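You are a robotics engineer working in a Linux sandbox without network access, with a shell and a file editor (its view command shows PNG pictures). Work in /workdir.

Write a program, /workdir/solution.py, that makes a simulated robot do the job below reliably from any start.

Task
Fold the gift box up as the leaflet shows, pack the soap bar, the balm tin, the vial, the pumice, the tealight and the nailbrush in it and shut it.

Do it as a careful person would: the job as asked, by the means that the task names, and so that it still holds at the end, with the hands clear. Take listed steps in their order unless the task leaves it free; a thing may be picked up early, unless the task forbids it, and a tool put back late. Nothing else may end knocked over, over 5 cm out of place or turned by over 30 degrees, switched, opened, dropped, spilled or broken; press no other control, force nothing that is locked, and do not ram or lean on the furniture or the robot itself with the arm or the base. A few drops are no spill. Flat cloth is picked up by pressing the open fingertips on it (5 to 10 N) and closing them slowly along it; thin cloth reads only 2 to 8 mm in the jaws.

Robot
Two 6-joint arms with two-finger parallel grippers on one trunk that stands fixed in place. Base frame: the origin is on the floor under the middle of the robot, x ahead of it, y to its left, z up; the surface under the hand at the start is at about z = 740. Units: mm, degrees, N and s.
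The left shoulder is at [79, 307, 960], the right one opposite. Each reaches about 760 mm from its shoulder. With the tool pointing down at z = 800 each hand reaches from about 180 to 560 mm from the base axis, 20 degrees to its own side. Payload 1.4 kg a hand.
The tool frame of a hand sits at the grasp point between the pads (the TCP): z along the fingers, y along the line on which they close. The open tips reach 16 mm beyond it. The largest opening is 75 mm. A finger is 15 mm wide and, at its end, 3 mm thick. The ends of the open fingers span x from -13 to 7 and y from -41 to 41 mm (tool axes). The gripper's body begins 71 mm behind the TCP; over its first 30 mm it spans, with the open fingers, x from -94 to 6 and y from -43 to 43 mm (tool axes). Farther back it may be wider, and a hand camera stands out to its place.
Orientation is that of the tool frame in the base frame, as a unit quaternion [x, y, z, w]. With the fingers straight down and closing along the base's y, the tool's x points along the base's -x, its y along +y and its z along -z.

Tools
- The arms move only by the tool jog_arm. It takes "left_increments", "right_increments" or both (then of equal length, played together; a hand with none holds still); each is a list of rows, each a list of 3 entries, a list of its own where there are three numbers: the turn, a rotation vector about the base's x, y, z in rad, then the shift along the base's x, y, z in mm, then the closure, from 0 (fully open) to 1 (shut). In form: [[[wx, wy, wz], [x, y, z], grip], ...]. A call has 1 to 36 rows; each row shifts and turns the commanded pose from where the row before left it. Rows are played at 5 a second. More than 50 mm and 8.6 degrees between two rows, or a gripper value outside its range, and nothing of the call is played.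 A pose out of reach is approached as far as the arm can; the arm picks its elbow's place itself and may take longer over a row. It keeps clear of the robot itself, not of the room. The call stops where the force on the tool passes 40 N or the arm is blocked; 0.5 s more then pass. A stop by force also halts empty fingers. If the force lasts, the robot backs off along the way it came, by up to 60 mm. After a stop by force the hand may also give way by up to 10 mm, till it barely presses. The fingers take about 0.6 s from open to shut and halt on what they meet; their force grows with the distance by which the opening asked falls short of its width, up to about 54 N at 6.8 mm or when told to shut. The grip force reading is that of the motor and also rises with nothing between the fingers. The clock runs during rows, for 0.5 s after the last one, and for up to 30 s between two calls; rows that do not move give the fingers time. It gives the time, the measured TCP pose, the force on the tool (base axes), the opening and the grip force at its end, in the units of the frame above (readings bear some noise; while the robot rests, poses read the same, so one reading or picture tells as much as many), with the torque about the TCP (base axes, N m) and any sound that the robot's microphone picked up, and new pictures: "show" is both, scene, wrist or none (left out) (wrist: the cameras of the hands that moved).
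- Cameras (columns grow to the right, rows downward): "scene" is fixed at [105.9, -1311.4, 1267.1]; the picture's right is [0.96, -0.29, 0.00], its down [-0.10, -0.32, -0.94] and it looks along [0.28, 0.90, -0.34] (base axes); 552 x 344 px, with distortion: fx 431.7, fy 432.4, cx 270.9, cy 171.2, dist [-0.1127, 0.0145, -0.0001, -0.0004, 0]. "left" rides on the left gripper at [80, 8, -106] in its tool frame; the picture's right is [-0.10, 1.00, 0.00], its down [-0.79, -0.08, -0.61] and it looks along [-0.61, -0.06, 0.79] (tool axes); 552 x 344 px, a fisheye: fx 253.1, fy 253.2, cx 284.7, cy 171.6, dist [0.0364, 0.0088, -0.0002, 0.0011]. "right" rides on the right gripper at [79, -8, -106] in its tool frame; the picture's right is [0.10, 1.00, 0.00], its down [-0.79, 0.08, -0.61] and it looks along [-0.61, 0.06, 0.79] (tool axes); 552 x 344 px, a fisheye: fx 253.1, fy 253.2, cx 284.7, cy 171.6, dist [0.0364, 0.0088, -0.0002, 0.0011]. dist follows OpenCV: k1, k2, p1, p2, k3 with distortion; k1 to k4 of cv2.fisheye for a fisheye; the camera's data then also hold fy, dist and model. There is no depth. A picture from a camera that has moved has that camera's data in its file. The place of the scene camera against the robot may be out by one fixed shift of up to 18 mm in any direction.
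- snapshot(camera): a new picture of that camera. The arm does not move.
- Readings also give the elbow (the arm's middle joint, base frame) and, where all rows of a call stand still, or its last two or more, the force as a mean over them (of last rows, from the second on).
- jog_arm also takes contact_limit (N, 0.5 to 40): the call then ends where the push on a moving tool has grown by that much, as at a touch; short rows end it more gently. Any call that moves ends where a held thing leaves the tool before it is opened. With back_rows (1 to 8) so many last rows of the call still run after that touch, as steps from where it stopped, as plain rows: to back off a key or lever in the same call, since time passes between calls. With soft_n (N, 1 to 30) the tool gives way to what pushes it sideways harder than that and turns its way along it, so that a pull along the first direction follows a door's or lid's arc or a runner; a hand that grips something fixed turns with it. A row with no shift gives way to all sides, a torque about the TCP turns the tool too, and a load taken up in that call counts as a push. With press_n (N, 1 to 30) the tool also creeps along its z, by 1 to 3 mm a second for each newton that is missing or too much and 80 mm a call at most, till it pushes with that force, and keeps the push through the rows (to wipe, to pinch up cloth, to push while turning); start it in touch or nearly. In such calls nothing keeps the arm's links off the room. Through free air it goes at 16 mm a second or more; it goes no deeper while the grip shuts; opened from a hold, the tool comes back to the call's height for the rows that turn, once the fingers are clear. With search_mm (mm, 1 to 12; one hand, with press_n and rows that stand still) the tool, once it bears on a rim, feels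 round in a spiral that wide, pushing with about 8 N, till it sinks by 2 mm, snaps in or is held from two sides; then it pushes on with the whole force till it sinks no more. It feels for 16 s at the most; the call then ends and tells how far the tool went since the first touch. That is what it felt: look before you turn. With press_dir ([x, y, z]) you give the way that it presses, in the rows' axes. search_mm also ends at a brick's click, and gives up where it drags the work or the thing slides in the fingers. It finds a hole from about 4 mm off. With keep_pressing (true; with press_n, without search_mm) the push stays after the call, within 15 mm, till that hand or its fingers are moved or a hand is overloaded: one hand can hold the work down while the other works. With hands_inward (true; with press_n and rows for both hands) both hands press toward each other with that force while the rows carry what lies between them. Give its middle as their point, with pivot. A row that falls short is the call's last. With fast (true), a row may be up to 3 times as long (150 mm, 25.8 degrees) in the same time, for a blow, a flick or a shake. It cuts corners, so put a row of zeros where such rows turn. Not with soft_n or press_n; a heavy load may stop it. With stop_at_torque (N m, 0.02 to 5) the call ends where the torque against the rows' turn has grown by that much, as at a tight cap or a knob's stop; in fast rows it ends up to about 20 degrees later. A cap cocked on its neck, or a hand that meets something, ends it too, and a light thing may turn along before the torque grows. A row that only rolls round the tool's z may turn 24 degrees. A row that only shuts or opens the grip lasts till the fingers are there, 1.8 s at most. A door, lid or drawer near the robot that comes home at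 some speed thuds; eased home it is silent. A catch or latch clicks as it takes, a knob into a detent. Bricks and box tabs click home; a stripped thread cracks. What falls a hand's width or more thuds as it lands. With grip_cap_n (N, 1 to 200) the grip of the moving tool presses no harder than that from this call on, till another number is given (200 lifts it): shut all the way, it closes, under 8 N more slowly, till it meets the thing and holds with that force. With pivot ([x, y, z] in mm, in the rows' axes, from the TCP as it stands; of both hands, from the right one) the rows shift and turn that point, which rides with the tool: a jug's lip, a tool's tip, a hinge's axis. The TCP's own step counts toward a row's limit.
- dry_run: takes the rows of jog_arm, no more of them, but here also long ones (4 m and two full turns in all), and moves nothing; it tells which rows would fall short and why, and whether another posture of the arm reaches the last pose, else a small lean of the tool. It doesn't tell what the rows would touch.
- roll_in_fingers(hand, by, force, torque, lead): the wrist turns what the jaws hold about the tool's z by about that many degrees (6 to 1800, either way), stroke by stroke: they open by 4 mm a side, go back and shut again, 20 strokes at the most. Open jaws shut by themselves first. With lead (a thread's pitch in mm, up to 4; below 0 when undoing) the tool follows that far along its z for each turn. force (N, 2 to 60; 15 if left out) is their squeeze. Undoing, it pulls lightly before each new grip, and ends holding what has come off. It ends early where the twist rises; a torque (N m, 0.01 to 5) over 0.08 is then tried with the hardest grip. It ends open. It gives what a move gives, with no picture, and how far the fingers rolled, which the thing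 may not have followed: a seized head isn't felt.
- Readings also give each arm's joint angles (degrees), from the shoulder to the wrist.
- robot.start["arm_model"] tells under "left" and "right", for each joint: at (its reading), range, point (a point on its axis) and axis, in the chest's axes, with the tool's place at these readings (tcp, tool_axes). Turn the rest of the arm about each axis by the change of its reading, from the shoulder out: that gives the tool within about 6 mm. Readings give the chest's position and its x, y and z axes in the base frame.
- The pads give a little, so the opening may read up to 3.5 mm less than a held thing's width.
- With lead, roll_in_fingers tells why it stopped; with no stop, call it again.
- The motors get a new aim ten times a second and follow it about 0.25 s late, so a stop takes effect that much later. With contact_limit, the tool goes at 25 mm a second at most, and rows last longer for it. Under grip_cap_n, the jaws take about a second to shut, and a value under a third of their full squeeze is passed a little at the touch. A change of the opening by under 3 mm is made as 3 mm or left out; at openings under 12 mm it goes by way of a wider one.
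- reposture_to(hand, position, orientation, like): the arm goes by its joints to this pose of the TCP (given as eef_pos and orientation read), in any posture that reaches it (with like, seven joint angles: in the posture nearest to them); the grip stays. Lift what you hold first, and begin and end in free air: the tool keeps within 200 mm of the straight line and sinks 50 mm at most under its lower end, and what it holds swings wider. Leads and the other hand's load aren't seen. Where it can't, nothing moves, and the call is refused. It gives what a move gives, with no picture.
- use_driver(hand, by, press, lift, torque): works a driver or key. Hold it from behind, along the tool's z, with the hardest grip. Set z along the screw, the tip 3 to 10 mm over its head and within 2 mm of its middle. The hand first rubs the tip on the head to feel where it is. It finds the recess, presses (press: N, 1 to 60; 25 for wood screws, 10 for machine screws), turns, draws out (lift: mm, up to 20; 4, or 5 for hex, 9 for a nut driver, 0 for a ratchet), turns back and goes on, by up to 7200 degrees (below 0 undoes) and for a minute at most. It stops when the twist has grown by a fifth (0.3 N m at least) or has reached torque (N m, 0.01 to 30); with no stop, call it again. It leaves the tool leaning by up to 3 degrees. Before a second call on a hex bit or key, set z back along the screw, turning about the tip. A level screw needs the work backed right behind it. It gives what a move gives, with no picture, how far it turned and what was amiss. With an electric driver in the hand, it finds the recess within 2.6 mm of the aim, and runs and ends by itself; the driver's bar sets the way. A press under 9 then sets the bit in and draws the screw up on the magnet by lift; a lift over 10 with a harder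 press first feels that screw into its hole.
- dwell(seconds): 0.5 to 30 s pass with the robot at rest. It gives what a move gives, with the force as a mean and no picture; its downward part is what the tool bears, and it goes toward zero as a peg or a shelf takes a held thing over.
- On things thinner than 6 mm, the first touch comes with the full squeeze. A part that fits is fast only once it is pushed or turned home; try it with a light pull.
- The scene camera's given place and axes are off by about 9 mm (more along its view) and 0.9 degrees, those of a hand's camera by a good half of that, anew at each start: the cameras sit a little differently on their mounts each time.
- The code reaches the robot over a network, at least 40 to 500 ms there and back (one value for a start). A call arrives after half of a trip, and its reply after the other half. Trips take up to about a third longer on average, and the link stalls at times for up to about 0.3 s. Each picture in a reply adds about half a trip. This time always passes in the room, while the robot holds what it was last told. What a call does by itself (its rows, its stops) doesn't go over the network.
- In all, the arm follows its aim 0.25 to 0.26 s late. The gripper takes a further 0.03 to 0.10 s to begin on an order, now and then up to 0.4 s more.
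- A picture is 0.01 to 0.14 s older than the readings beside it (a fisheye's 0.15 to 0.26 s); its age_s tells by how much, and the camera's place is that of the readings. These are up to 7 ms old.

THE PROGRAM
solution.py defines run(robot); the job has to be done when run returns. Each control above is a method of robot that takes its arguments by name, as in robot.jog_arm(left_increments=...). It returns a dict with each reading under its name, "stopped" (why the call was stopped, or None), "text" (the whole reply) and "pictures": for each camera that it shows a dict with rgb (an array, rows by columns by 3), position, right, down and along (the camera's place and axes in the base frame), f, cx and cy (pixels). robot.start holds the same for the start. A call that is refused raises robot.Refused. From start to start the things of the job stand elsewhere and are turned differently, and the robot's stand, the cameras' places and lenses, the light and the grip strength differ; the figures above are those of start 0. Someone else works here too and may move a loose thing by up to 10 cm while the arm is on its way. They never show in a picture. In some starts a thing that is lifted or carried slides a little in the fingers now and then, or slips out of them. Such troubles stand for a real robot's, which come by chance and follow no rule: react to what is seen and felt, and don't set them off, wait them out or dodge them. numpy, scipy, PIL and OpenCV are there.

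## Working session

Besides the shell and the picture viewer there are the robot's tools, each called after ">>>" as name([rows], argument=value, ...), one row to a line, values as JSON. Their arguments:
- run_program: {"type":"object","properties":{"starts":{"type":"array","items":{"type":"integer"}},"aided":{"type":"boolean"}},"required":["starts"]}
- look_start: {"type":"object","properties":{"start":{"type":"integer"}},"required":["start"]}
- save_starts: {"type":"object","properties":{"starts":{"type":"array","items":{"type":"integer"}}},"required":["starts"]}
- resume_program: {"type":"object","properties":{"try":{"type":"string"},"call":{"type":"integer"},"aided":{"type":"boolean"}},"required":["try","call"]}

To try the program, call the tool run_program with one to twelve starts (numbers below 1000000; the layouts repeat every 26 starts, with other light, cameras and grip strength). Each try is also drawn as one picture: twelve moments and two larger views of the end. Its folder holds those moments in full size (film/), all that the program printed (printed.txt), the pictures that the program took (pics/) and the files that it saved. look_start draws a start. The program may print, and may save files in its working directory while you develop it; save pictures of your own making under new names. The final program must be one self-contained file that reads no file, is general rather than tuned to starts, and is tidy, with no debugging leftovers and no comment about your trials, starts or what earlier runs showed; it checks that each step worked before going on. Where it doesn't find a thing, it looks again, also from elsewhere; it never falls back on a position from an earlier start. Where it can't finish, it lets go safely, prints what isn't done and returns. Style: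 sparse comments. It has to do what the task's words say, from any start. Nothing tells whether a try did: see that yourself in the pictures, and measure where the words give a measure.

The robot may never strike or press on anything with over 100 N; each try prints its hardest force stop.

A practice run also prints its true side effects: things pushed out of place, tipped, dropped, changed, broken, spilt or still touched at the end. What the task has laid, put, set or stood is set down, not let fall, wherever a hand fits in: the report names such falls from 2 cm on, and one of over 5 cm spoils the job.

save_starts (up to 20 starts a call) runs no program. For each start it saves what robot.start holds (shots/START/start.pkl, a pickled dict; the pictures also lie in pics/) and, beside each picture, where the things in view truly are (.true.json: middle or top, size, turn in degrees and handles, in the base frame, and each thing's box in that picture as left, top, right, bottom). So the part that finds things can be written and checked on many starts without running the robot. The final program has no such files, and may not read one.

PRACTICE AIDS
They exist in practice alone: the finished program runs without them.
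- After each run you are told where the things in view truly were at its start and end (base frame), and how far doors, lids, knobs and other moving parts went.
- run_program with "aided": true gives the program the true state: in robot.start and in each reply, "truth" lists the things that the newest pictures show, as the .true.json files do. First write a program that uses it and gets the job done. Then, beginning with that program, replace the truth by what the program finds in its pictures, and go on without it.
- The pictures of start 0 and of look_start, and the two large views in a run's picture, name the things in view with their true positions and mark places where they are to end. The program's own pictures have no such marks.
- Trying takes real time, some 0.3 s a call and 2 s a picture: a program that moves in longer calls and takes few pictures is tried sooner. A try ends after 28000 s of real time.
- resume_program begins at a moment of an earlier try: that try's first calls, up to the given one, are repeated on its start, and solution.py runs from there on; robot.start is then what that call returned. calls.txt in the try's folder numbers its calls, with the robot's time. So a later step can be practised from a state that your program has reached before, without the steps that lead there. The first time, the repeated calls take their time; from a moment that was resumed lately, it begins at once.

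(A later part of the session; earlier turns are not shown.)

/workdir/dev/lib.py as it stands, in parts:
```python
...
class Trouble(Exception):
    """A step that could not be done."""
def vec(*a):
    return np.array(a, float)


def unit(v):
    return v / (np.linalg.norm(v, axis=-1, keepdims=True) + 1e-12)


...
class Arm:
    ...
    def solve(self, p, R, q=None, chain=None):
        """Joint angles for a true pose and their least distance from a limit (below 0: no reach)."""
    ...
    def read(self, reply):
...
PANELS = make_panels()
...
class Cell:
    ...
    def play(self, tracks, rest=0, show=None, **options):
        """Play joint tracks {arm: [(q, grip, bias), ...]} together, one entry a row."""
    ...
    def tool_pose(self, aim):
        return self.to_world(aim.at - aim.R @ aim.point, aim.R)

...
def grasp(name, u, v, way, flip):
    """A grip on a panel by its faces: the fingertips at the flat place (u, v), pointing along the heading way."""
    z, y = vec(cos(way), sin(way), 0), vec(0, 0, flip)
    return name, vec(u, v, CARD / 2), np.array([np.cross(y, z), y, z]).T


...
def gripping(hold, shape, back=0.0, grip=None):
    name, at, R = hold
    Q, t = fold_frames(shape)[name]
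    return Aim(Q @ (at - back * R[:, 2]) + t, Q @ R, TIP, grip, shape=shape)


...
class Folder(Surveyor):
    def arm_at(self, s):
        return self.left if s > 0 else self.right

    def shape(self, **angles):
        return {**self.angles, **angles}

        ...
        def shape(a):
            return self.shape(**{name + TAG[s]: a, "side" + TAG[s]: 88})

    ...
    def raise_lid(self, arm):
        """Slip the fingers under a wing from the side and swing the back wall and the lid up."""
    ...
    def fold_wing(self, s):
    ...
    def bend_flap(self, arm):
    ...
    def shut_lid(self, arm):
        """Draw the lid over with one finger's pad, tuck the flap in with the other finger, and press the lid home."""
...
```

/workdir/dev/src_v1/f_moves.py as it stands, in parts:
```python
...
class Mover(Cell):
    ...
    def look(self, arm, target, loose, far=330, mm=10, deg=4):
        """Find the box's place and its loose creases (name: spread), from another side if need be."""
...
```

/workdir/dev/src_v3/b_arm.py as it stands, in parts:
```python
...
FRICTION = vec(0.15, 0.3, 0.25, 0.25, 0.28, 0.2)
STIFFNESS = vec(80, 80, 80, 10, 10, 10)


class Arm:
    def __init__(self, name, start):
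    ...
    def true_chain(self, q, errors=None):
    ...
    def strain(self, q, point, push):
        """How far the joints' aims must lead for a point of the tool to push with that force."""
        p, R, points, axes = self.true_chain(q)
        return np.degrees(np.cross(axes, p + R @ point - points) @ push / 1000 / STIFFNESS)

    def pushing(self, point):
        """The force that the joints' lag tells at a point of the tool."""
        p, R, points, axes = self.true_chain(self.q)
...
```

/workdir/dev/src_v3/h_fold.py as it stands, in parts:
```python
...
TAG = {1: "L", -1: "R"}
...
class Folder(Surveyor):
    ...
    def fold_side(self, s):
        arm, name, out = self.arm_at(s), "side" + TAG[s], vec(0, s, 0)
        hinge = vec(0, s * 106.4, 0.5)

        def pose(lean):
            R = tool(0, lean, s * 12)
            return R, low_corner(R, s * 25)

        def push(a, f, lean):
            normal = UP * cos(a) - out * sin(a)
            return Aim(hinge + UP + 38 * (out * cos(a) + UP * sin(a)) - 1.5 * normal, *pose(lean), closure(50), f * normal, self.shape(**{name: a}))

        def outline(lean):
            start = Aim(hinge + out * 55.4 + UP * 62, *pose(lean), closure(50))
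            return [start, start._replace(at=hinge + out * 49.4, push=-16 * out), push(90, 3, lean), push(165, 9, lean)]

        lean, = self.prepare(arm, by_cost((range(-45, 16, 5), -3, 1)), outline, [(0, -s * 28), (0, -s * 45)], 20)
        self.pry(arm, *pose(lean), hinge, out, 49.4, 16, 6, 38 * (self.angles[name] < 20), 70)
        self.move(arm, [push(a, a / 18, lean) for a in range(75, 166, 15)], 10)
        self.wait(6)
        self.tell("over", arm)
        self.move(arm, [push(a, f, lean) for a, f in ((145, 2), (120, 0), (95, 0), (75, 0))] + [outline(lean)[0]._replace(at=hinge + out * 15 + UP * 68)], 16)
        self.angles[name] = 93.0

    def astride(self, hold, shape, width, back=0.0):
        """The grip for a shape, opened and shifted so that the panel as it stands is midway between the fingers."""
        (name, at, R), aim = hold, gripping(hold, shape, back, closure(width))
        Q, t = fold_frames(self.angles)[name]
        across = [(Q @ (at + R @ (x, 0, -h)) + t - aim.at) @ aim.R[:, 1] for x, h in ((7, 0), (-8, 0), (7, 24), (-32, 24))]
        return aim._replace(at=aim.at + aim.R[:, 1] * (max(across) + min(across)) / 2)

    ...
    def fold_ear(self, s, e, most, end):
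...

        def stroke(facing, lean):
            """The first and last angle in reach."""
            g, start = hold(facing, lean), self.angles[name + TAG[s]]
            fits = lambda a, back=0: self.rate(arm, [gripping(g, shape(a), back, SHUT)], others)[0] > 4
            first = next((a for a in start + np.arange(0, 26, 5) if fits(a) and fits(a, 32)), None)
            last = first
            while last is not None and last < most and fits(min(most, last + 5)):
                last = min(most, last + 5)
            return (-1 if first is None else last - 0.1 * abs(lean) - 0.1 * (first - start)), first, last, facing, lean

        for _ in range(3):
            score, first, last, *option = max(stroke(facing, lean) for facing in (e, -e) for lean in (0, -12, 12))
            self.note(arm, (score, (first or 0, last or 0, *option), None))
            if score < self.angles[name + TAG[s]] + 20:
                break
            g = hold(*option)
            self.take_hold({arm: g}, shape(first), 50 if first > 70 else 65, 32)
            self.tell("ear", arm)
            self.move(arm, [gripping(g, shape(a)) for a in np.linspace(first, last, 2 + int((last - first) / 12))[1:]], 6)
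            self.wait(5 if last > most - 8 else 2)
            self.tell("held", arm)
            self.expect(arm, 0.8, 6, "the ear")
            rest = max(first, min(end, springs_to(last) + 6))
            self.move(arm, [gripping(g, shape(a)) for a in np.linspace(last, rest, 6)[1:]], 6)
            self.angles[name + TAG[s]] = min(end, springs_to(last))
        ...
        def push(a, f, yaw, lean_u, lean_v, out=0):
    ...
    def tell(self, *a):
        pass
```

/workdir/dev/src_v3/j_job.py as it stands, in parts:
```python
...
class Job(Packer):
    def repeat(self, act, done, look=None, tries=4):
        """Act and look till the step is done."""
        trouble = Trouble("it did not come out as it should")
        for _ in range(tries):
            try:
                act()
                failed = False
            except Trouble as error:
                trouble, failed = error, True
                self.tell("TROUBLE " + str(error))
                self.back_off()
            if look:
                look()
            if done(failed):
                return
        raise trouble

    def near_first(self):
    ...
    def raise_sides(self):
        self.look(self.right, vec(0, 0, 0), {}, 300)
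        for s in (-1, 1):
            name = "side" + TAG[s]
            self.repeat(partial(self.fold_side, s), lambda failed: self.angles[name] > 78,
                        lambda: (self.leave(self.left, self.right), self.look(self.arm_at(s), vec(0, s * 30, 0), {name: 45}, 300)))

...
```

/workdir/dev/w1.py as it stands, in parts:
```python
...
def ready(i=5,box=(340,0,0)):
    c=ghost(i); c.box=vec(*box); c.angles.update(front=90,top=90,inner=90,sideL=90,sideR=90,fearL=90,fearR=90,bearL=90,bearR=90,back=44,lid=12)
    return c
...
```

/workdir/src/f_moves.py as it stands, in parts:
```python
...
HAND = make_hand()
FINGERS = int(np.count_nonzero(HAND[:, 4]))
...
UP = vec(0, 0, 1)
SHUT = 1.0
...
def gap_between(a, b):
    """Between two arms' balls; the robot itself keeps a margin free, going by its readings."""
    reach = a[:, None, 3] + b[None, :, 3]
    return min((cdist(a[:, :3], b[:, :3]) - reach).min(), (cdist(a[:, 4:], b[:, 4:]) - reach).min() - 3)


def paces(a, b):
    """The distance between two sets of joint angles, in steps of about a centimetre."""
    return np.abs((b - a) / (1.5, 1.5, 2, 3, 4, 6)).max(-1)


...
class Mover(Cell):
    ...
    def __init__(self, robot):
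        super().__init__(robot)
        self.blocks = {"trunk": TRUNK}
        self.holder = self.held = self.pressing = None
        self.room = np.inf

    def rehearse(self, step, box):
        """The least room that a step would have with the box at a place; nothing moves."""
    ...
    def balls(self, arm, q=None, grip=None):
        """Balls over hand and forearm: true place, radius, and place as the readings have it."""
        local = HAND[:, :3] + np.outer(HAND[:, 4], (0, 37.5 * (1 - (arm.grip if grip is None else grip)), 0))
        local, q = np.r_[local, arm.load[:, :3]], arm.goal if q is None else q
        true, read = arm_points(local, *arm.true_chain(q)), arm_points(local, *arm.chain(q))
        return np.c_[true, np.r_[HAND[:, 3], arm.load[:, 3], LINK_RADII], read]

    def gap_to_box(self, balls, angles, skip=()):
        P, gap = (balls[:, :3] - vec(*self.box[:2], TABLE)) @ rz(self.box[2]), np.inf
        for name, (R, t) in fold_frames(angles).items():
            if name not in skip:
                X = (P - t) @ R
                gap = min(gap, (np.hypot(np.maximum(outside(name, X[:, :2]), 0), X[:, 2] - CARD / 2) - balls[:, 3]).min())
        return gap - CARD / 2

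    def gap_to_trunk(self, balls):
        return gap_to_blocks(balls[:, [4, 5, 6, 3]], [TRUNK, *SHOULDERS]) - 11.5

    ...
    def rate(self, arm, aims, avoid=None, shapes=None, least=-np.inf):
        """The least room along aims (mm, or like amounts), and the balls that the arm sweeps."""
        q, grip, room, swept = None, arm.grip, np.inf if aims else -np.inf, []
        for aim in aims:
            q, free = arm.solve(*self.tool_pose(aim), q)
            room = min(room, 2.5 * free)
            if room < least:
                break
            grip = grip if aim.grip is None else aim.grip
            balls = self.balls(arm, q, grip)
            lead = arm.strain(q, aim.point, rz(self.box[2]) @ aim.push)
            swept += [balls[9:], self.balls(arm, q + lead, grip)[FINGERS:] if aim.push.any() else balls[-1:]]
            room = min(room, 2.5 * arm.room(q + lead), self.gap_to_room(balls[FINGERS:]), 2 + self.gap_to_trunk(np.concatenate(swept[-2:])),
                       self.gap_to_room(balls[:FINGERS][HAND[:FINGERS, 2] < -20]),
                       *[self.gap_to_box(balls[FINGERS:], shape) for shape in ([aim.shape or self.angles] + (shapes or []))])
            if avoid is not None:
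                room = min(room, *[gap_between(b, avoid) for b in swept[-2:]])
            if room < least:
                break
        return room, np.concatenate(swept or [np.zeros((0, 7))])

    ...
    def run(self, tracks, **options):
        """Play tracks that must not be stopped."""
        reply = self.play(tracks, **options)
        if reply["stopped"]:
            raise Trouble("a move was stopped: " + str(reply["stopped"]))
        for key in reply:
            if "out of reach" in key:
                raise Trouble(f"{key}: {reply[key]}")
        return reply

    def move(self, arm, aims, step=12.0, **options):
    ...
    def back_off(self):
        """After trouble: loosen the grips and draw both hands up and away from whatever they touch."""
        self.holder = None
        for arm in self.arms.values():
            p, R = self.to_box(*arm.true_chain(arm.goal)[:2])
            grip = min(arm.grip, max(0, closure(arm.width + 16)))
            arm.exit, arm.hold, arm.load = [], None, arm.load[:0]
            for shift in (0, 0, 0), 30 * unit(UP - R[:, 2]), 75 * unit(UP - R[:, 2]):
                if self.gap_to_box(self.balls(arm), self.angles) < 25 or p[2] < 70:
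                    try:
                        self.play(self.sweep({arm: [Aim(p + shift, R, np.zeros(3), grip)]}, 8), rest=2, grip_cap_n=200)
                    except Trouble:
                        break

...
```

```bash
cd /workdir; cat > dev/w2.py <<'E'
from w1 import *
c=ready(); s=-1; arm=c.arm_at(s); name='wingR'
for a in (128,137,146):
    sh=c.shape(**{name:a},back=80,lid=15); hold=grasp(name,234,s*130,180+s*40,-s)
    aim=gripping(hold,sh,grip=SHUT); q=arm.solve(*c.tool_pose(aim))[0]; b=c.balls(arm,q,1.0)
    g=np.array([c.gap_to_box(b[k:k+1],sh) for k in range(len(b))])
    for k in np.argsort(g)[:60]:
        if k>=FINGERS and g[k]<14: print(a,k,HAND[k] if k<len(HAND) else 'link',g[k],[n for n in PANELS if c.gap_to_box(b[k:k+1],sh,[m for m in PANELS if m!=n])<g[k]+.1])
E
cd dev; OMP_NUM_THREADS=1 python w2.py; grep -n "def make_hand" -A12 src_v3/f_moves.py
```

```text
137 42 [-32.  37. -73.   9.   0.] 8.382239502796452 ['flap']
146 42 [-32.  37. -73.   9.   0.] 1.7810302482076459 ['flap']
146 44 [ -4.  34. -69.   9.   0.] 6.191992566734932 ['flap']
6:def make_hand():
7-    """Balls that cover a hand: place in the tool frame, radius, and the finger that carries each (or 0)."""
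8-    balls = []
9-    for s in (1, -1):
10-        for h, t in ((2, 3.2), (14, 5.5), (28, 8.3), (42, 13.5), (56, 19), (68, 24)):
11-            balls += [(7 - t / 2, s * t / 2, 16 - h, t / 2, s), (-h / 2, s * t / 3, 16 - h, 1 + t / 3, s),
12-                      (-5 - h, s * t / 4, 16 - h, 1 + t / 3, s)]
13-    balls += [(x, y, -86, 19, 0) for x in (-79, -44, -9) for y in (-28, 0, 28)]
14-    balls += [(-79, y, -60, 16, 0) for y in (-10, 10)]
15-    balls += [(x, y, -115, 16, 0) for x in (-66, -22) for y in (-47, 47)]
16-    return np.array(balls + [(-44, 0, -125, 36, 0), (-44, 0, -166, 46, 0), (72, 0, -128, 26, 0), (30, 0, -135, 22, 0)], float)
17-
18-
```

```bash
cd /workdir; python - <<'E'
import re
p='src/f_moves.py'; s=open(p).read()
s=s.replace("*[self.gap_to_box(balls[FINGERS:], shape) for shape in","*[5 + self.gap_to_box(balls[FINGERS:], shape) for shape in")
open(p,'w').write(s)
E
python dev/build.py dev/e0.py; cat > dev/w3.py <<'E'
from w1 import *
class G(Ghost):
    def note(self,arm,b): print('  ',arm.name,np.round(b[0]),b[1])
for step,ang in ((lambda j:j.raise_lid(j.left),dict(back=20,lid=0)),(lambda j:j.fold_wing(-1),{}),(lambda j:j.fold_wing(1),dict(wingR=84)),(lambda j:j.bend_flap(j.left),dict(wingR=84,wingL=84)),(lambda j:j.shut_lid(j.left),dict(wingR=84,wingL=84,flap=77))):
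  for x in (330,345,360):
    c=ready(5,(x,0,0)); c.__class__=G; c.angles.update(ang); print(x,c.rehearse(step,c.box))
E
cd dev; OMP_NUM_THREADS=1 python w3.py
```

```text
   left 19.0 [ 0.  0. 45.]
   right 6.0 [  0. -30.  55.]
330 5.9337552509622
   left 17.0 [  0. -15.  45.]
   right 7.0 [  0. -30.  55.]
345 6.881236349893314
   left 17.0 [  0. -15.  45.]
   right 8.0 [  0. -30.  55.]
360 7.760878032330595
   right 7.0 [40. 20.]
   left 11.0 [  0. -30.  55.]
330 6.780056998543346
   right 7.0 [40. 20.]
   left 11.0 [  0. -30.  55.]
345 6.780094844704681
   right 7.0 [40. 20.]
   left 11.0 [  0. -30.  55.]
360 6.78012976339598
   left 7.0 [40. 20.]
   right 11.0 [  0. -30.  55.]
330 6.780058025680761
   left 7.0 [40. 20.]
   right 11.0 [  0. -30.  55.]
345 6.780096201706916
   left 7.0 [40. 20.]
   right 11.0 [  0. -30.  55.]
360 6.780131517816695
   left 35.0 [135.  35.  15.  -1. 115.  38.]
   right 11.0 [  0. -30.  55.]
330 11.313700981834813
   left 39.0 [135.  35.  15.  -1. 115.  38.]
   right 11.0 [  0. -30.  55.]
345 11.309619821083743
   left 39.0 [135.  35.  15.  -1. 115.  38.]
   right 11.0 [  0. -30.  55.]
360 11.308071897396758
   left 18.0 [30. 15.]
   right 14 [  0. -45.  45.]
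330 14
   left 26.0 [30. 15.]
   right 14 [  0. -45.  45.]
345 14
   left 26.0 [30. 15.]
   right 14 [  0. -45.  45.]
360 14
```

```bash
cd /workdir; python - <<'E'
def sub(p,a,b,n=1):
    s=open(p).read(); assert s.count(a)>=1,(p,a); open(p,'w').write(s.replace(a,b))
sub('src/b_arm.py','''        p, R, points, axes = self.true_chain(q)
        return np.degrees(np.cross(axes, p + R @ point - points) @ push / 1000 / STIFFNESS)
''','''        p, R, points, axes = self.true_chain(q)
        levers = np.cross(axes, p + R @ point - points)
        lead = levers @ push / 1000 / STIFFNESS
        return np.degrees(lead) * min(1, LONGEST_LEAD / (np.linalg.norm(lead @ levers) + 1e-9))
''')
sub('src/b_arm.py','''STIFFNESS = vec(80, 80, 80, 10, 10, 10)
''','''STIFFNESS = vec(80, 80, 80, 10, 10, 10)
# An arm that trails its command by much more than this counts as blocked.
LONGEST_LEAD = 88
''')
sub('src/f_moves.py','''        if reply["stopped"]:
            raise Trouble("a move was stopped: " + str(reply["stopped"]))
        for key in reply:
            if "out of reach" in key:
                raise Trouble(f"{key}: {reply[key]}")
        return reply
''','''        ends = {arm: track[-1:] for arm, track in tracks.items() if track}
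        if not reply["stopped"] and 0 < max([0] + [paces(arm.goal, end[0][0]) for arm, end in ends.items()]) < 3:
            reply = self.play(ends, **{**options, "rest": 2})
        if reply["stopped"]:
            raise Trouble("a move was stopped: " + str(reply["stopped"]))
        for arm, end in ends.items():
            if paces(arm.goal, end[0][0]) > 0.7:
                self.margin += 4
                raise Trouble(f"the {arm.name} hand fell short of where it was sent")
        return reply
''')
sub('src/f_moves.py','''        self.room = np.inf

''','''        self.room, self.margin = np.inf, 0

''')
sub('src/f_moves.py','2 + self.gap_to_trunk(np.concatenate(swept[-2:])),','2 - self.margin + self.gap_to_trunk(np.concatenate(swept[-2:])),')
sub('src/f_moves.py','*[gap_between(b, avoid) for b in swept[-2:]])','*[gap_between(b, avoid) - self.margin for b in swept[-2:]])')
sub('src/f_moves.py','''            for shift in (0, 0, 0), 30 * unit(UP - R[:, 2]), 75 * unit(UP - R[:, 2]):''','''            away = unit(UP - R[:, 2])
            for shift in 0 * away, 30 * away, 75 * away + (0, 25 * arm.side, 0):''')
sub('src/h_fold.py','push=-16 * out), push(90','push=-11 * out), push(90')
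sub('src/h_fold.py','[(0, -s * 28), (0, -s * 45)], 20)','[(0, -s * 28), (0, -s * 45)], 16)')
sub('src/h_fold.py','49.4, 16, 6, 38','49.4, 11, 5.5, 38')
sub('src/h_fold.py','''        self.angles[name] = 93.0
''','''        self.angles.update({name: 90, "fear" + TAG[s]: -18, "bear" + TAG[s]: -18})
''')
sub('src/h_fold.py','''            fits = lambda a, back=0: self.rate(arm, [gripping(g, shape(a), back, SHUT)], others)[0] > 4
            first = next((a for a in start + np.arange(0, 26, 5) if fits(a) and fits(a, 32)), None)
            last = first
            while last is not None and last < most and fits(min(most, last + 5)):
''','''
            def fits(a, *backs):
                aims = [self.astride(g, shape(a), opening(a), back) for back in backs] + [gripping(g, shape(a), grip=SHUT)]
                return self.rate(arm, aims, others, least=4)[0] > 4

            first = last = next((a for a in start + np.arange(0, 31, 5) if fits(a, 32, 0)), None)
            while last is not None and last < most and fits(min(most, last + 5)):
''')
sub('src/h_fold.py','''        def stroke(facing, lean):''','''        def opening(a):
            return 50 if a > 70 else 65

        def stroke(facing, lean):''')
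sub('src/h_fold.py','shape(first), 50 if first > 70 else 65, 32)','shape(first), opening(first), 32)')
sub('src/j_job.py','''        trouble = Trouble("it did not come out as it should")
        for _ in range(tries):
            try:
                act()
                failed = False
            except Trouble as error:
                trouble, failed = error, True
                self.tell("TROUBLE " + str(error))
                self.back_off()
            if look:
                look()
            if done(failed):
                return
        raise trouble
''','''        self.margin = 0
        for _ in range(tries):
            trouble = self.attempt(act)
            if look and self.attempt(look):
                look()
            if done(trouble):
                return
        raise trouble or Trouble("it did not come out as it should")
''')
sub('src/j_job.py','''    def repeat(self, act''','''    def attempt(self, act):
        """Gives the trouble that an act ran into, if any."""
        try:
            act()
        except Trouble as trouble:
            self.tell("TROUBLE " + str(trouble))
            self.back_off()
            return trouble

    def repeat(self, act''')
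sub('src/j_job.py','''vec(0, s * 30, 0), {name: 45}, 300)))''','''vec(0, s * 30, 0), loose, 300)))''')
sub('src/j_job.py','''            name = "side" + TAG[s]
            self.repeat(partial(self.fold_side''','''            name = "side" + TAG[s]
            loose = {name: 45, "fear" + TAG[s]: 10, "bear" + TAG[s]: 10}
            self.repeat(partial(self.fold_side''')
E
python dev/build.py dev/e0.py; sed -n '/===== 2/,$p' runs/051_start1/log.txt | cut -c1-200 | head -60; cat src/d_see.py
```

```text
===== 2 fold in the ears
rehearsed [369.3 -54.3  -6.6] 12 t170 c78 sideL=86 fearL=-12 bearL=-12
 plan left [0, -10] None 12
hold sideL t179 c81 l tip[-2,109,18] lag[-2,2,1] P[-0.1,-0.0,0.6] w2.1 box[363.0,-52.0,-7.0] sideL=88
 plan right [0, 145, 1, 0] None 145
hold bearR t186 c84 r tip[105,-105,32] lag[-1,2,0] P[0.2,0.3,0.4] w2.1 box[364.0,-52.0,-6.0] bearR=-0
ear t186 c84 r tip[105,-105,32] lag[-1,2,0] P[0.2,0.3,0.4] w2.1 
held t194 c86 r tip[47,-88,32] lag[0,1,-0] P[-0.0,-0.2,-0.3] w2.1 box[363.0,-52.0,-7.0] bearR=145
off t199 c89 box[364.0,-52.0,-6.0] bearR=81
 plan right [89, 154, -1, 0] None 154
hold bearR t209 c92 r tip[75,-59,34] lag[1,2,0] P[0.0,-0.4,-0.0] w2.1 box[364.0,-53.0,-6.0] bearR=89
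ear t209 c92 r tip[75,-59,34] lag[1,2,0] P[0.0,-0.4,-0.0] w2.1 
held t217 c94 r tip[32,-85,33] lag[1,2,0] P[-0.1,-0.3,0.4] w2.1 bearR=153
off t223 c97 bearR=91
 saw 99 right 369,-53,-6 d5.2,0.2,-0.2 n171 0.85 sideL=88±1.0(88) sideR=91±2.4(87)
rehearsed [369.2 -52.8  -6.2] 12 t229 c99 
 plan right [0, -10] None 12
hold sideR t238 c102 r tip[-2,-107,16] lag[-2,-0,-2] P[-0.0,-0.1,1.5] w2.1 
 plan left [0, 145, 1, -12] None 144
hold bearL t245 c107 l tip[105,108,32] lag[0,1,0] P[-0.1,0.2,0.1] w2.1 bearL=0
ear t245 c107 l tip[105,108,32] lag[0,1,0] P[-0.1,0.2,0.1] w2.1 
held t254 c109 l tip[47,93,33] lag[0,4,0] P[-0.1,0.4,0.3] w2.1 box[363.0,-53.0,-6.0] bearL=146
off t258 c112 box[364.0,-53.0,-6.0] bearL=81 sideL=86
 plan left [94, 154, -1, 0] None 153
hold bearL t268 c115 l tip[70,66,31] lag[0,4,-3] P[-0.6,0.2,1.1] w2.1 bearL=95
ear t268 c115 l tip[70,66,31] lag[0,4,-3] P[-0.6,0.2,1.1] w2.1 
held t277 c117 l tip[38,89,31] lag[7,2,-2] P[-1.1,0.1,1.7] w2.1 box[365.0,-53.0,-7.0] z743.0 tilt1 bearL=153
off t282 c120 box[364.0,-53.0,-6.0] bearL=91
 saw 122 left 371,-53,-6 d6.5,-0.2,-0.1 n233 0.89 sideL=86±1.2(86) sideR=90±0.8(88)
rehearsed [370.5 -53.2  -6.1] 12 t287 c122 
 plan left [0, -10] None 12
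hold sideL t295 c125 l tip[-3,108,18] lag[-3,1,0] P[-0.1,0.5,0.5] w2.1 box[364.0,-52.0,-6.0] sideL=88
 plan right [20, 148, -1, 0] None 146
   >> 129 right hand out of reach, approached as far as the arm can: row 2 (row 2: the arm would meet the robot's body; short by 8.0 mm and 0.0 degrees)
TROUBLE right hand out of reach, approached as far as the arm can: row 2 (row 2: the arm would meet the robot's body; short by 8.0 mm and 0.0 degrees) t304 c129 box[365.0,-52.0,-6.0] 
 saw 136 right 369,-53,-6 d4.2,-1.2,-0.2 n190 0.99 sideL=86±0.6(86) sideR=85±1.3(88)
rehearsed [369.2 -53.2  -6.2] 12 t318 c136 sideL=86
 plan left [0, -10] None 12
hold sideL t329 c140 l tip[-2,109,18] lag[-2,2,0] P[0.0,-0.3,-0.6] w2.1 box[366.0,-52.0,-6.0] sideL=88
 plan right [25, 148, -1, 0] None 146
   >> 142 right hand out of reach, approached as far as the arm can: row 1 (row 1: the arm would meet the robot's body; short by 6.0 mm and 0.0 degrees)
TROUBLE right hand out of reach, approached as far as the arm can: row 1 (row 1: the arm would meet the robot's body; short by 6.0 mm and 0.0 degrees) t336 c142 
 saw 148 right 369,-52,-6 d3.4,-0.5,-0.3 n183 0.99 sideL=86±0.6(86) sideR=85±4.0(88)
rehearsed [369.4 -52.5  -6.3] 12 t348 c148 sideL=86
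 plan left [0, -10] None 12
hold sideL t360 c152 l tip[-1,108,18] lag[-1,1,-0] P[-0.5,-0.2,0.3] w2.1 box[366.0,-51.0,-6.0] sideL=88
 plan right [25, 148, -1, 0] None 146
   >> 154 right hand out of reach, approached as far as the arm can: row 1 (row 1: the arm would meet the robot's body; short by 5.0 mm and 0.0 degrees)
TROUBLE right hand out of reach, approached as far as the arm can: row 1 (row 1: the arm would meet the robot's body; short by 5.0 mm and 0.0 degrees) t366 c154 
 saw 160 right 370,-53,-7 d3.6,-1.6,-0.6 n188 1.02 sideL=86±0.6(86) sideR=85±1.4(88)
rehearsed [369.6 -52.6  -6.6] 12 t378 c160 sideL=86
 plan left [0, -10] None 12
hold sideL t390 c164 l tip[0,109,18] lag[0,2,0] P[-0.1,-0.1,0.4] w2.1 box[366.0,-52.0,-7.0] sideL=88
 plan right [25, 148, -1, 0] None 146
   >> 166 right hand out of reach, approached as far as the arm can: row 1 (row 1: the arm would meet the robot's body; short by 4.0 mm and 0.0 degrees)
TROUBLE right hand out of reach, approached as far as the arm can: row 1 (row 1: the arm would meet the robot's body; short by 4.0 mm and 0.0 degrees) t396 c166 box[365.0,-52.0,-7.0] 
 saw 172 right 369,-53,-7 d4.1,-0.6,0.1 n180 0.98 sideL=86±0.6(86) sideR=87±4.0(88)
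Traceback (most recent call last):
  File "solution.py", line 2236, in run
    STEPS[names[k]](c); dump(c, f'{k:02d}')


# ---------------------------------------------------------------- seeing the box


def make_rim():
    """Points along the card's cut edges: panel, flat place, outward direction."""
    rim = []
    for name, (_, _, _, outline) in PANELS.items():
        centre = outline.mean(0)
        for a, b in zip(outline, np.roll(outline, -1, 0)):
            length = np.linalg.norm(b - a)
            if length < 8:
                continue
            out = vec(a[1] - b[1], b[0] - a[0]) / length
            out *= np.sign(out @ (a - centre))
            for t in np.linspace(3 / length, 1 - 3 / length, max(2, int(length / 5))):
                p = a + t * (b - a)
                joined = any(outside(n, p + 0.5 * out) < 0 for n in PANELS if n != name)
                rim.append((list(PANELS).index(name), *p, *out, joined))
    return np.array(rim)


RIM = make_rim()


def hits(frames, eye, rays):
    """Distance along each ray to each panel (inf where it passes)."""
    far = np.full((len(PANELS), len(rays)), np.inf)
    for k, name in enumerate(PANELS):
        R, t = frames[name]
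        o, d = (eye - t) @ R, rays @ R
        s = (CARD / 2 - o[2]) / np.where(np.abs(d[:, 2]) < 1e-6, 1e-6, d[:, 2])
        ok = (s > 0) & (outside(name, o[:2] + s[:, None] * d[:, :2]) < 0.5)
        far[k, ok] = s[ok]
    return far


def tints(rgb):
    level = rgb.mean(-1) + 20
    r, g, b = np.moveaxis(rgb, -1, 0)
    return (r - g) / level, (b - g) / level


def is_card(rgb):
    red, blue = tints(rgb)
    lit = rgb.max(-1) > np.where(red > 0.12, 55, 105)
    return (red > 0.012) & (red < 0.5) & (blue > -0.3 * red - 0.035) & (blue < red + 0.03) & lit


def is_table(rgb):
    red, blue = tints(rgb)
    return (blue - red > 0.13) & (red < -0.04) & (rgb.max(-1) > 60)


def is_ground(rgb):
    """Anything that is neither card nor the dark robot."""
    return is_table(rgb) | ((rgb.max(-1) > 150) & ~is_card(rgb))


def white_balance(data):
    """Gains that make the gripper's body, at the foot of a hand picture, grey."""
    body = np.asarray(data["rgb"])[305:335, 200:370].reshape(-1, 3).mean(0)
    return body.mean() / body


def develop(data, balance):
    """A picture in true hues, with the table at one brightness and clipped colours made good."""
    raw = np.asarray(data["rgb"]).astype(np.float32)
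    full_r, full_g, full_b = np.moveaxis(cv2.blur(raw, (3, 3)) > 250, -1, 0)
    r, g, b = np.moveaxis(raw * balance, -1, 0)
    g = np.where(full_g & full_b & ~full_r, np.maximum(g, 1.2 * r), g)
    b = np.where(full_b, np.maximum(b, np.where(full_r, 1.0, 1.1) * g), b)
    table = is_table(np.stack([r, g, b], -1))
    level = np.median(g[table]) if table.sum() > 2000 else 170
    r = np.where(full_r, np.maximum(r, (1.05 if level > 195 else 1.0) * g), r)
    return Picture(data, (np.stack([r, g, b], -1) * 170 / level).astype(np.float32), 255 * balance * 170 / level)


def make_borders():
    borders = {}
    for name, (_, _, _, outline) in PANELS.items():
        legs = zip(outline, np.roll(outline, -1, 0))
        flat = np.concatenate([np.linspace(a, b, 1 + int(np.linalg.norm(b - a) / 35), endpoint=False) for a, b in legs])
        borders[name] = np.c_[flat, np.full(len(flat), CARD / 2)]
    return borders


BORDERS = make_borders()


def card_votes(pic):
    """A quarter-size picture: 1 on card, -1 where there is none."""
    smooth = cv2.GaussianBlur(pic.rgb, (0, 0), 1.0)
    return cv2.resize(is_card(smooth) - is_ground(smooth).astype(np.float32), None, fx=0.25, fy=0.25, interpolation=cv2.INTER_AREA)


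def silhouette(pic, eye, axes, angles):
    frames, mask = fold_frames(angles), np.zeros((int(pic.size[1]) // 4, int(pic.size[0]) // 4), np.uint8)
    P = [flat @ frames[name][0].T + frames[name][1] for name, flat in BORDERS.items()]
    uv = np.rint(((pic.pixels((np.concatenate(P) - eye) @ axes) + 0.5) / 4 - 0.5) * 16).astype(np.int32)
    for part in np.split(uv, np.cumsum([len(p) for p in P])[:-1]):
        cv2.fillPoly(mask, [part], 1, shift=4)
    return mask


def climb(score, x, spread, strides=(1, 0.5, 0.25, 0.12)):
    """Pattern search for the best score, in strides that are parts of each value's spread."""
    best = score(x)
    for stride in strides:
        for _ in range(8):
            before = best
            for step in np.diag(spread * stride):
                for y in (x + step, x - step):
                    if (value := score(y)) > best:
                        best, x = value, y
            if best == before:
                break
    return best, x


def best_step(profile, allowed, s):
    """Where along each profile the allowed fall is steepest, and how steep."""
    fall = profile[:, 4:-8] - profile[:, 8:-4]
    j = np.where(allowed, fall, 0).argmax(1)
    i, k = np.arange(len(j)), np.clip(j, 1, fall.shape[1] - 2)
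    a, b, c = fall[i, k - 1], fall[i, k], fall[i, k + 1]
    part = np.clip(0.5 * (a - c) / np.minimum(a - 2 * b + c, -1e-6), -1, 1)
    return s[6:-6][k] + 0.5 * part, np.where(allowed[i, j] & (j == k), b, 0)


def rim_points(frames, chosen, face=0.0):
    R = np.array([frames[n][0] for n in PANELS])[chosen[:, 0].astype(int)]
    t = np.array([frames[n][1] for n in PANELS])[chosen[:, 0].astype(int)]
    flat = np.c_[chosen[:, 1:3], CARD / 2 + face + np.zeros(len(chosen))]
    return np.einsum("nij,nj->ni", R, flat) + t, R


def find_rim(pic, eye, axes, angles, reach):
    """Match the box's outline against the table; eye and axes are the camera's, in the box frame."""
    frames = fold_frames(angles)
    P, R = rim_points(frames, RIM)
    out = np.einsum("nij,nj->ni", R[:, :, :2], RIM[:, 3:5])
    along = np.cross(R[:, :, 2], out)
    away = unit(np.cross(along, P - eye))
    away *= np.sign((away * out).sum(1) + 1e-9)[:, None]
    face = CARD / 2 * np.sign((away * R[:, :, 2]).sum(1))
    P = P + face[:, None] * R[:, :, 2]
    dist = np.linalg.norm(P - eye, axis=1)
    uv = pic.pixels((P - eye) @ axes)
    clear = np.isinf(hits(frames, eye, unit(P + away * (1 + 0.008 * dist[:, None]) - eye)).min(0))
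    keep = clear & pic.holds(uv) & (((P - eye) @ axes)[:, 2] > 10)
    P, uv, along, away = P[keep], uv[keep], along[keep], away[keep]
    t = unit(pic.pixels((P + along - eye) @ axes) - uv)
    n = np.c_[-t[:, 1], t[:, 0]]
    n *= np.sign(((pic.pixels((P + away - eye) @ axes) - uv) * n).sum(1))[:, None]
    s = np.arange(-reach - 3, reach + 3.01, 0.5)
    line = uv[:, None] + s[:, None] * n[:, None]
    rgb = np.stack([sum(sample(pic.rgb[..., c], line + k * t[:, None]) for k in (-1, 1)) / 2 for c in range(3)], -1)
    table, card = is_table(rgb[:, 12:]), is_card(rgb[:, :-12])
    shift, steep = best_step(rgb[..., 0] - 0.7 * rgb[..., 2], card & table, s)
    other = best_step(rgb @ (1, -1.5, 0.5), card & is_ground(rgb[:, 12:]) & ~table, s)
    shift, steep = np.where(steep > 8, shift, other[0]), np.maximum(steep, other[1])
    found = uv + shift[:, None] * n
    good = (steep > 8) & pic.holds(found)
    backed = (is_card(rgb) | is_ground(rgb))[:, [0, -1]].all(1)
    return RIM[keep][good], face[keep][good], found[good], n[good], RIM[keep][backed, 0]


def fit_box(pic, eye, axes, cover, angles, loose):
    """Fit the camera's pose in the box frame (prior covariance cover) and the loose creases (name: spread)."""
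    names = list(loose)
    prior = np.zeros((6 + len(names),) * 2)
    prior[:6, :6] = np.linalg.inv(cover)
    prior[6:, 6:] = np.diag([loose[n] ** -2.0 for n in names])
    x, info = np.zeros(len(prior)), prior

    def state(x):
        return eye + x[3:6], spin(x[:3]) @ axes, {**angles, **{n: angles[n] + d for n, d in zip(names, x[6:])}}

    spread = np.sqrt(np.trace(cover[3:, 3:])) * pic.f[0] / np.linalg.norm(eye) + 5 * np.sqrt(np.trace(cover[:3, :3]))
    reach = float(np.clip(1.5 * spread + max([0, *loose.values()]), 6, 45))
    for reach in [round(reach * 0.6 ** k) for k in range(6) if reach * 0.6 ** k > 3.5] + [3, 3]:
        rim, face, found, n, tried = find_rim(pic, *state(x), reach)
        if len(rim) < 10:
            return None

        def miss(x):
            e, A, a = state(x)
            return ((pic.pixels((rim_points(fold_frames(a), rim, face)[0] - e) @ A) - found) * n).sum(1)

        J = slopes(miss, x)
        for _ in range(3):
            r = miss(x)
            w = 1 / (1 + (6 * r / reach) ** 2) / (reach / 3) ** 2
            info = J.T @ (w[:, None] * J) + prior
            x = x - np.linalg.solve(info, J.T @ (w * r) + prior @ x)
    close = np.abs(miss(x)) < 1.2
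    after = np.linalg.inv(info)
    return dict(x=x[:6], cover=after[:6, :6], angles=state(x)[2], count=close.sum(), share=close.sum() / len(tried),
                spread=dict(zip(names, np.sqrt(np.diag(after)[6:]))), state=state(x), found=found[close],
                seen={name: int((rim[close, 0] == k).sum()) for k, name in enumerate(PANELS)})


def make_finger_rim():
    """Outline of an open finger as its own camera sees it: place, direction, way out in the picture."""
    rim = []
    for s in (1, -1):
        for a, b, count, out in (((7, 40.6, 14), (7, 45.8, -14), 9, (s, 0)), ((7, 50.3, -24), (7, 63.1, -55), 8, (s, 0)),
                                 ((7, 38.4, 14.5), (7, 38.9, 14.5), 2, (0, -1)), ((3, 38.3, 16), (-6, 38.3, 16), 3, (-s, 0)),
                                 ((-11, 38.65, 13), (-40, 40.5, -17), 8, (-s, 0))):
            a, b = vec(*a) * (1, s, 1), vec(*b) * (1, s, 1)
            rim += [np.r_[a + t * (b - a), unit(b - a), out] for t in np.linspace(0, 1, count)]
    return np.array(rim)


FINGER_RIM = make_finger_rim()


def fit_fingers(pic, arm):
    """How the hand's camera sits, from the open fingers: (values, information) or None."""
    def pixels(x, P):
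        p, R = arm.camera_on_tool(x)
        return pic.pixels((P - p) @ R)

    P, bright = FINGER_RIM[:, :3], pic.rgb.max(-1)
    x, prior = np.zeros(6), np.diag(ARM_SPREAD[14:] ** -2.0)
    for reach in (16, 10, 6, 3, 3, 2):
        uv = pixels(x, P)
        t = unit(pixels(x, P + FINGER_RIM[:, 3:6]) - uv)
        n = np.c_[-t[:, 1], t[:, 0]]
        n *= np.sign((n * FINGER_RIM[:, 6:]).sum(1))[:, None]
        s = np.arange(-reach - 3, reach + 3.01, 0.5)
        v = sample(bright, uv[:, None] + s[:, None] * n[:, None])
        shift, steep = best_step(-v, (v[:, :-12] < 125) & (v[:, 12:] > v[:, :-12] + 35), s)
        good = steep > 15
        found = uv + shift[:, None] * n

        def miss(x):
            return ((pixels(x, P) - found) * n).sum(1)[good]

        J = slopes(miss, x)
        for _ in range(4):
            r = miss(x)
            w = 1 / (1 + (4 * r / reach) ** 2) / (reach / 3) ** 2
            info = J.T @ (w[:, None] * J)
            x = x - np.linalg.solve(info + prior, J.T @ (w * r) + prior @ x)
    return (x, info + prior) if (np.abs(miss(x)) < 1).sum() > 40 else None
```

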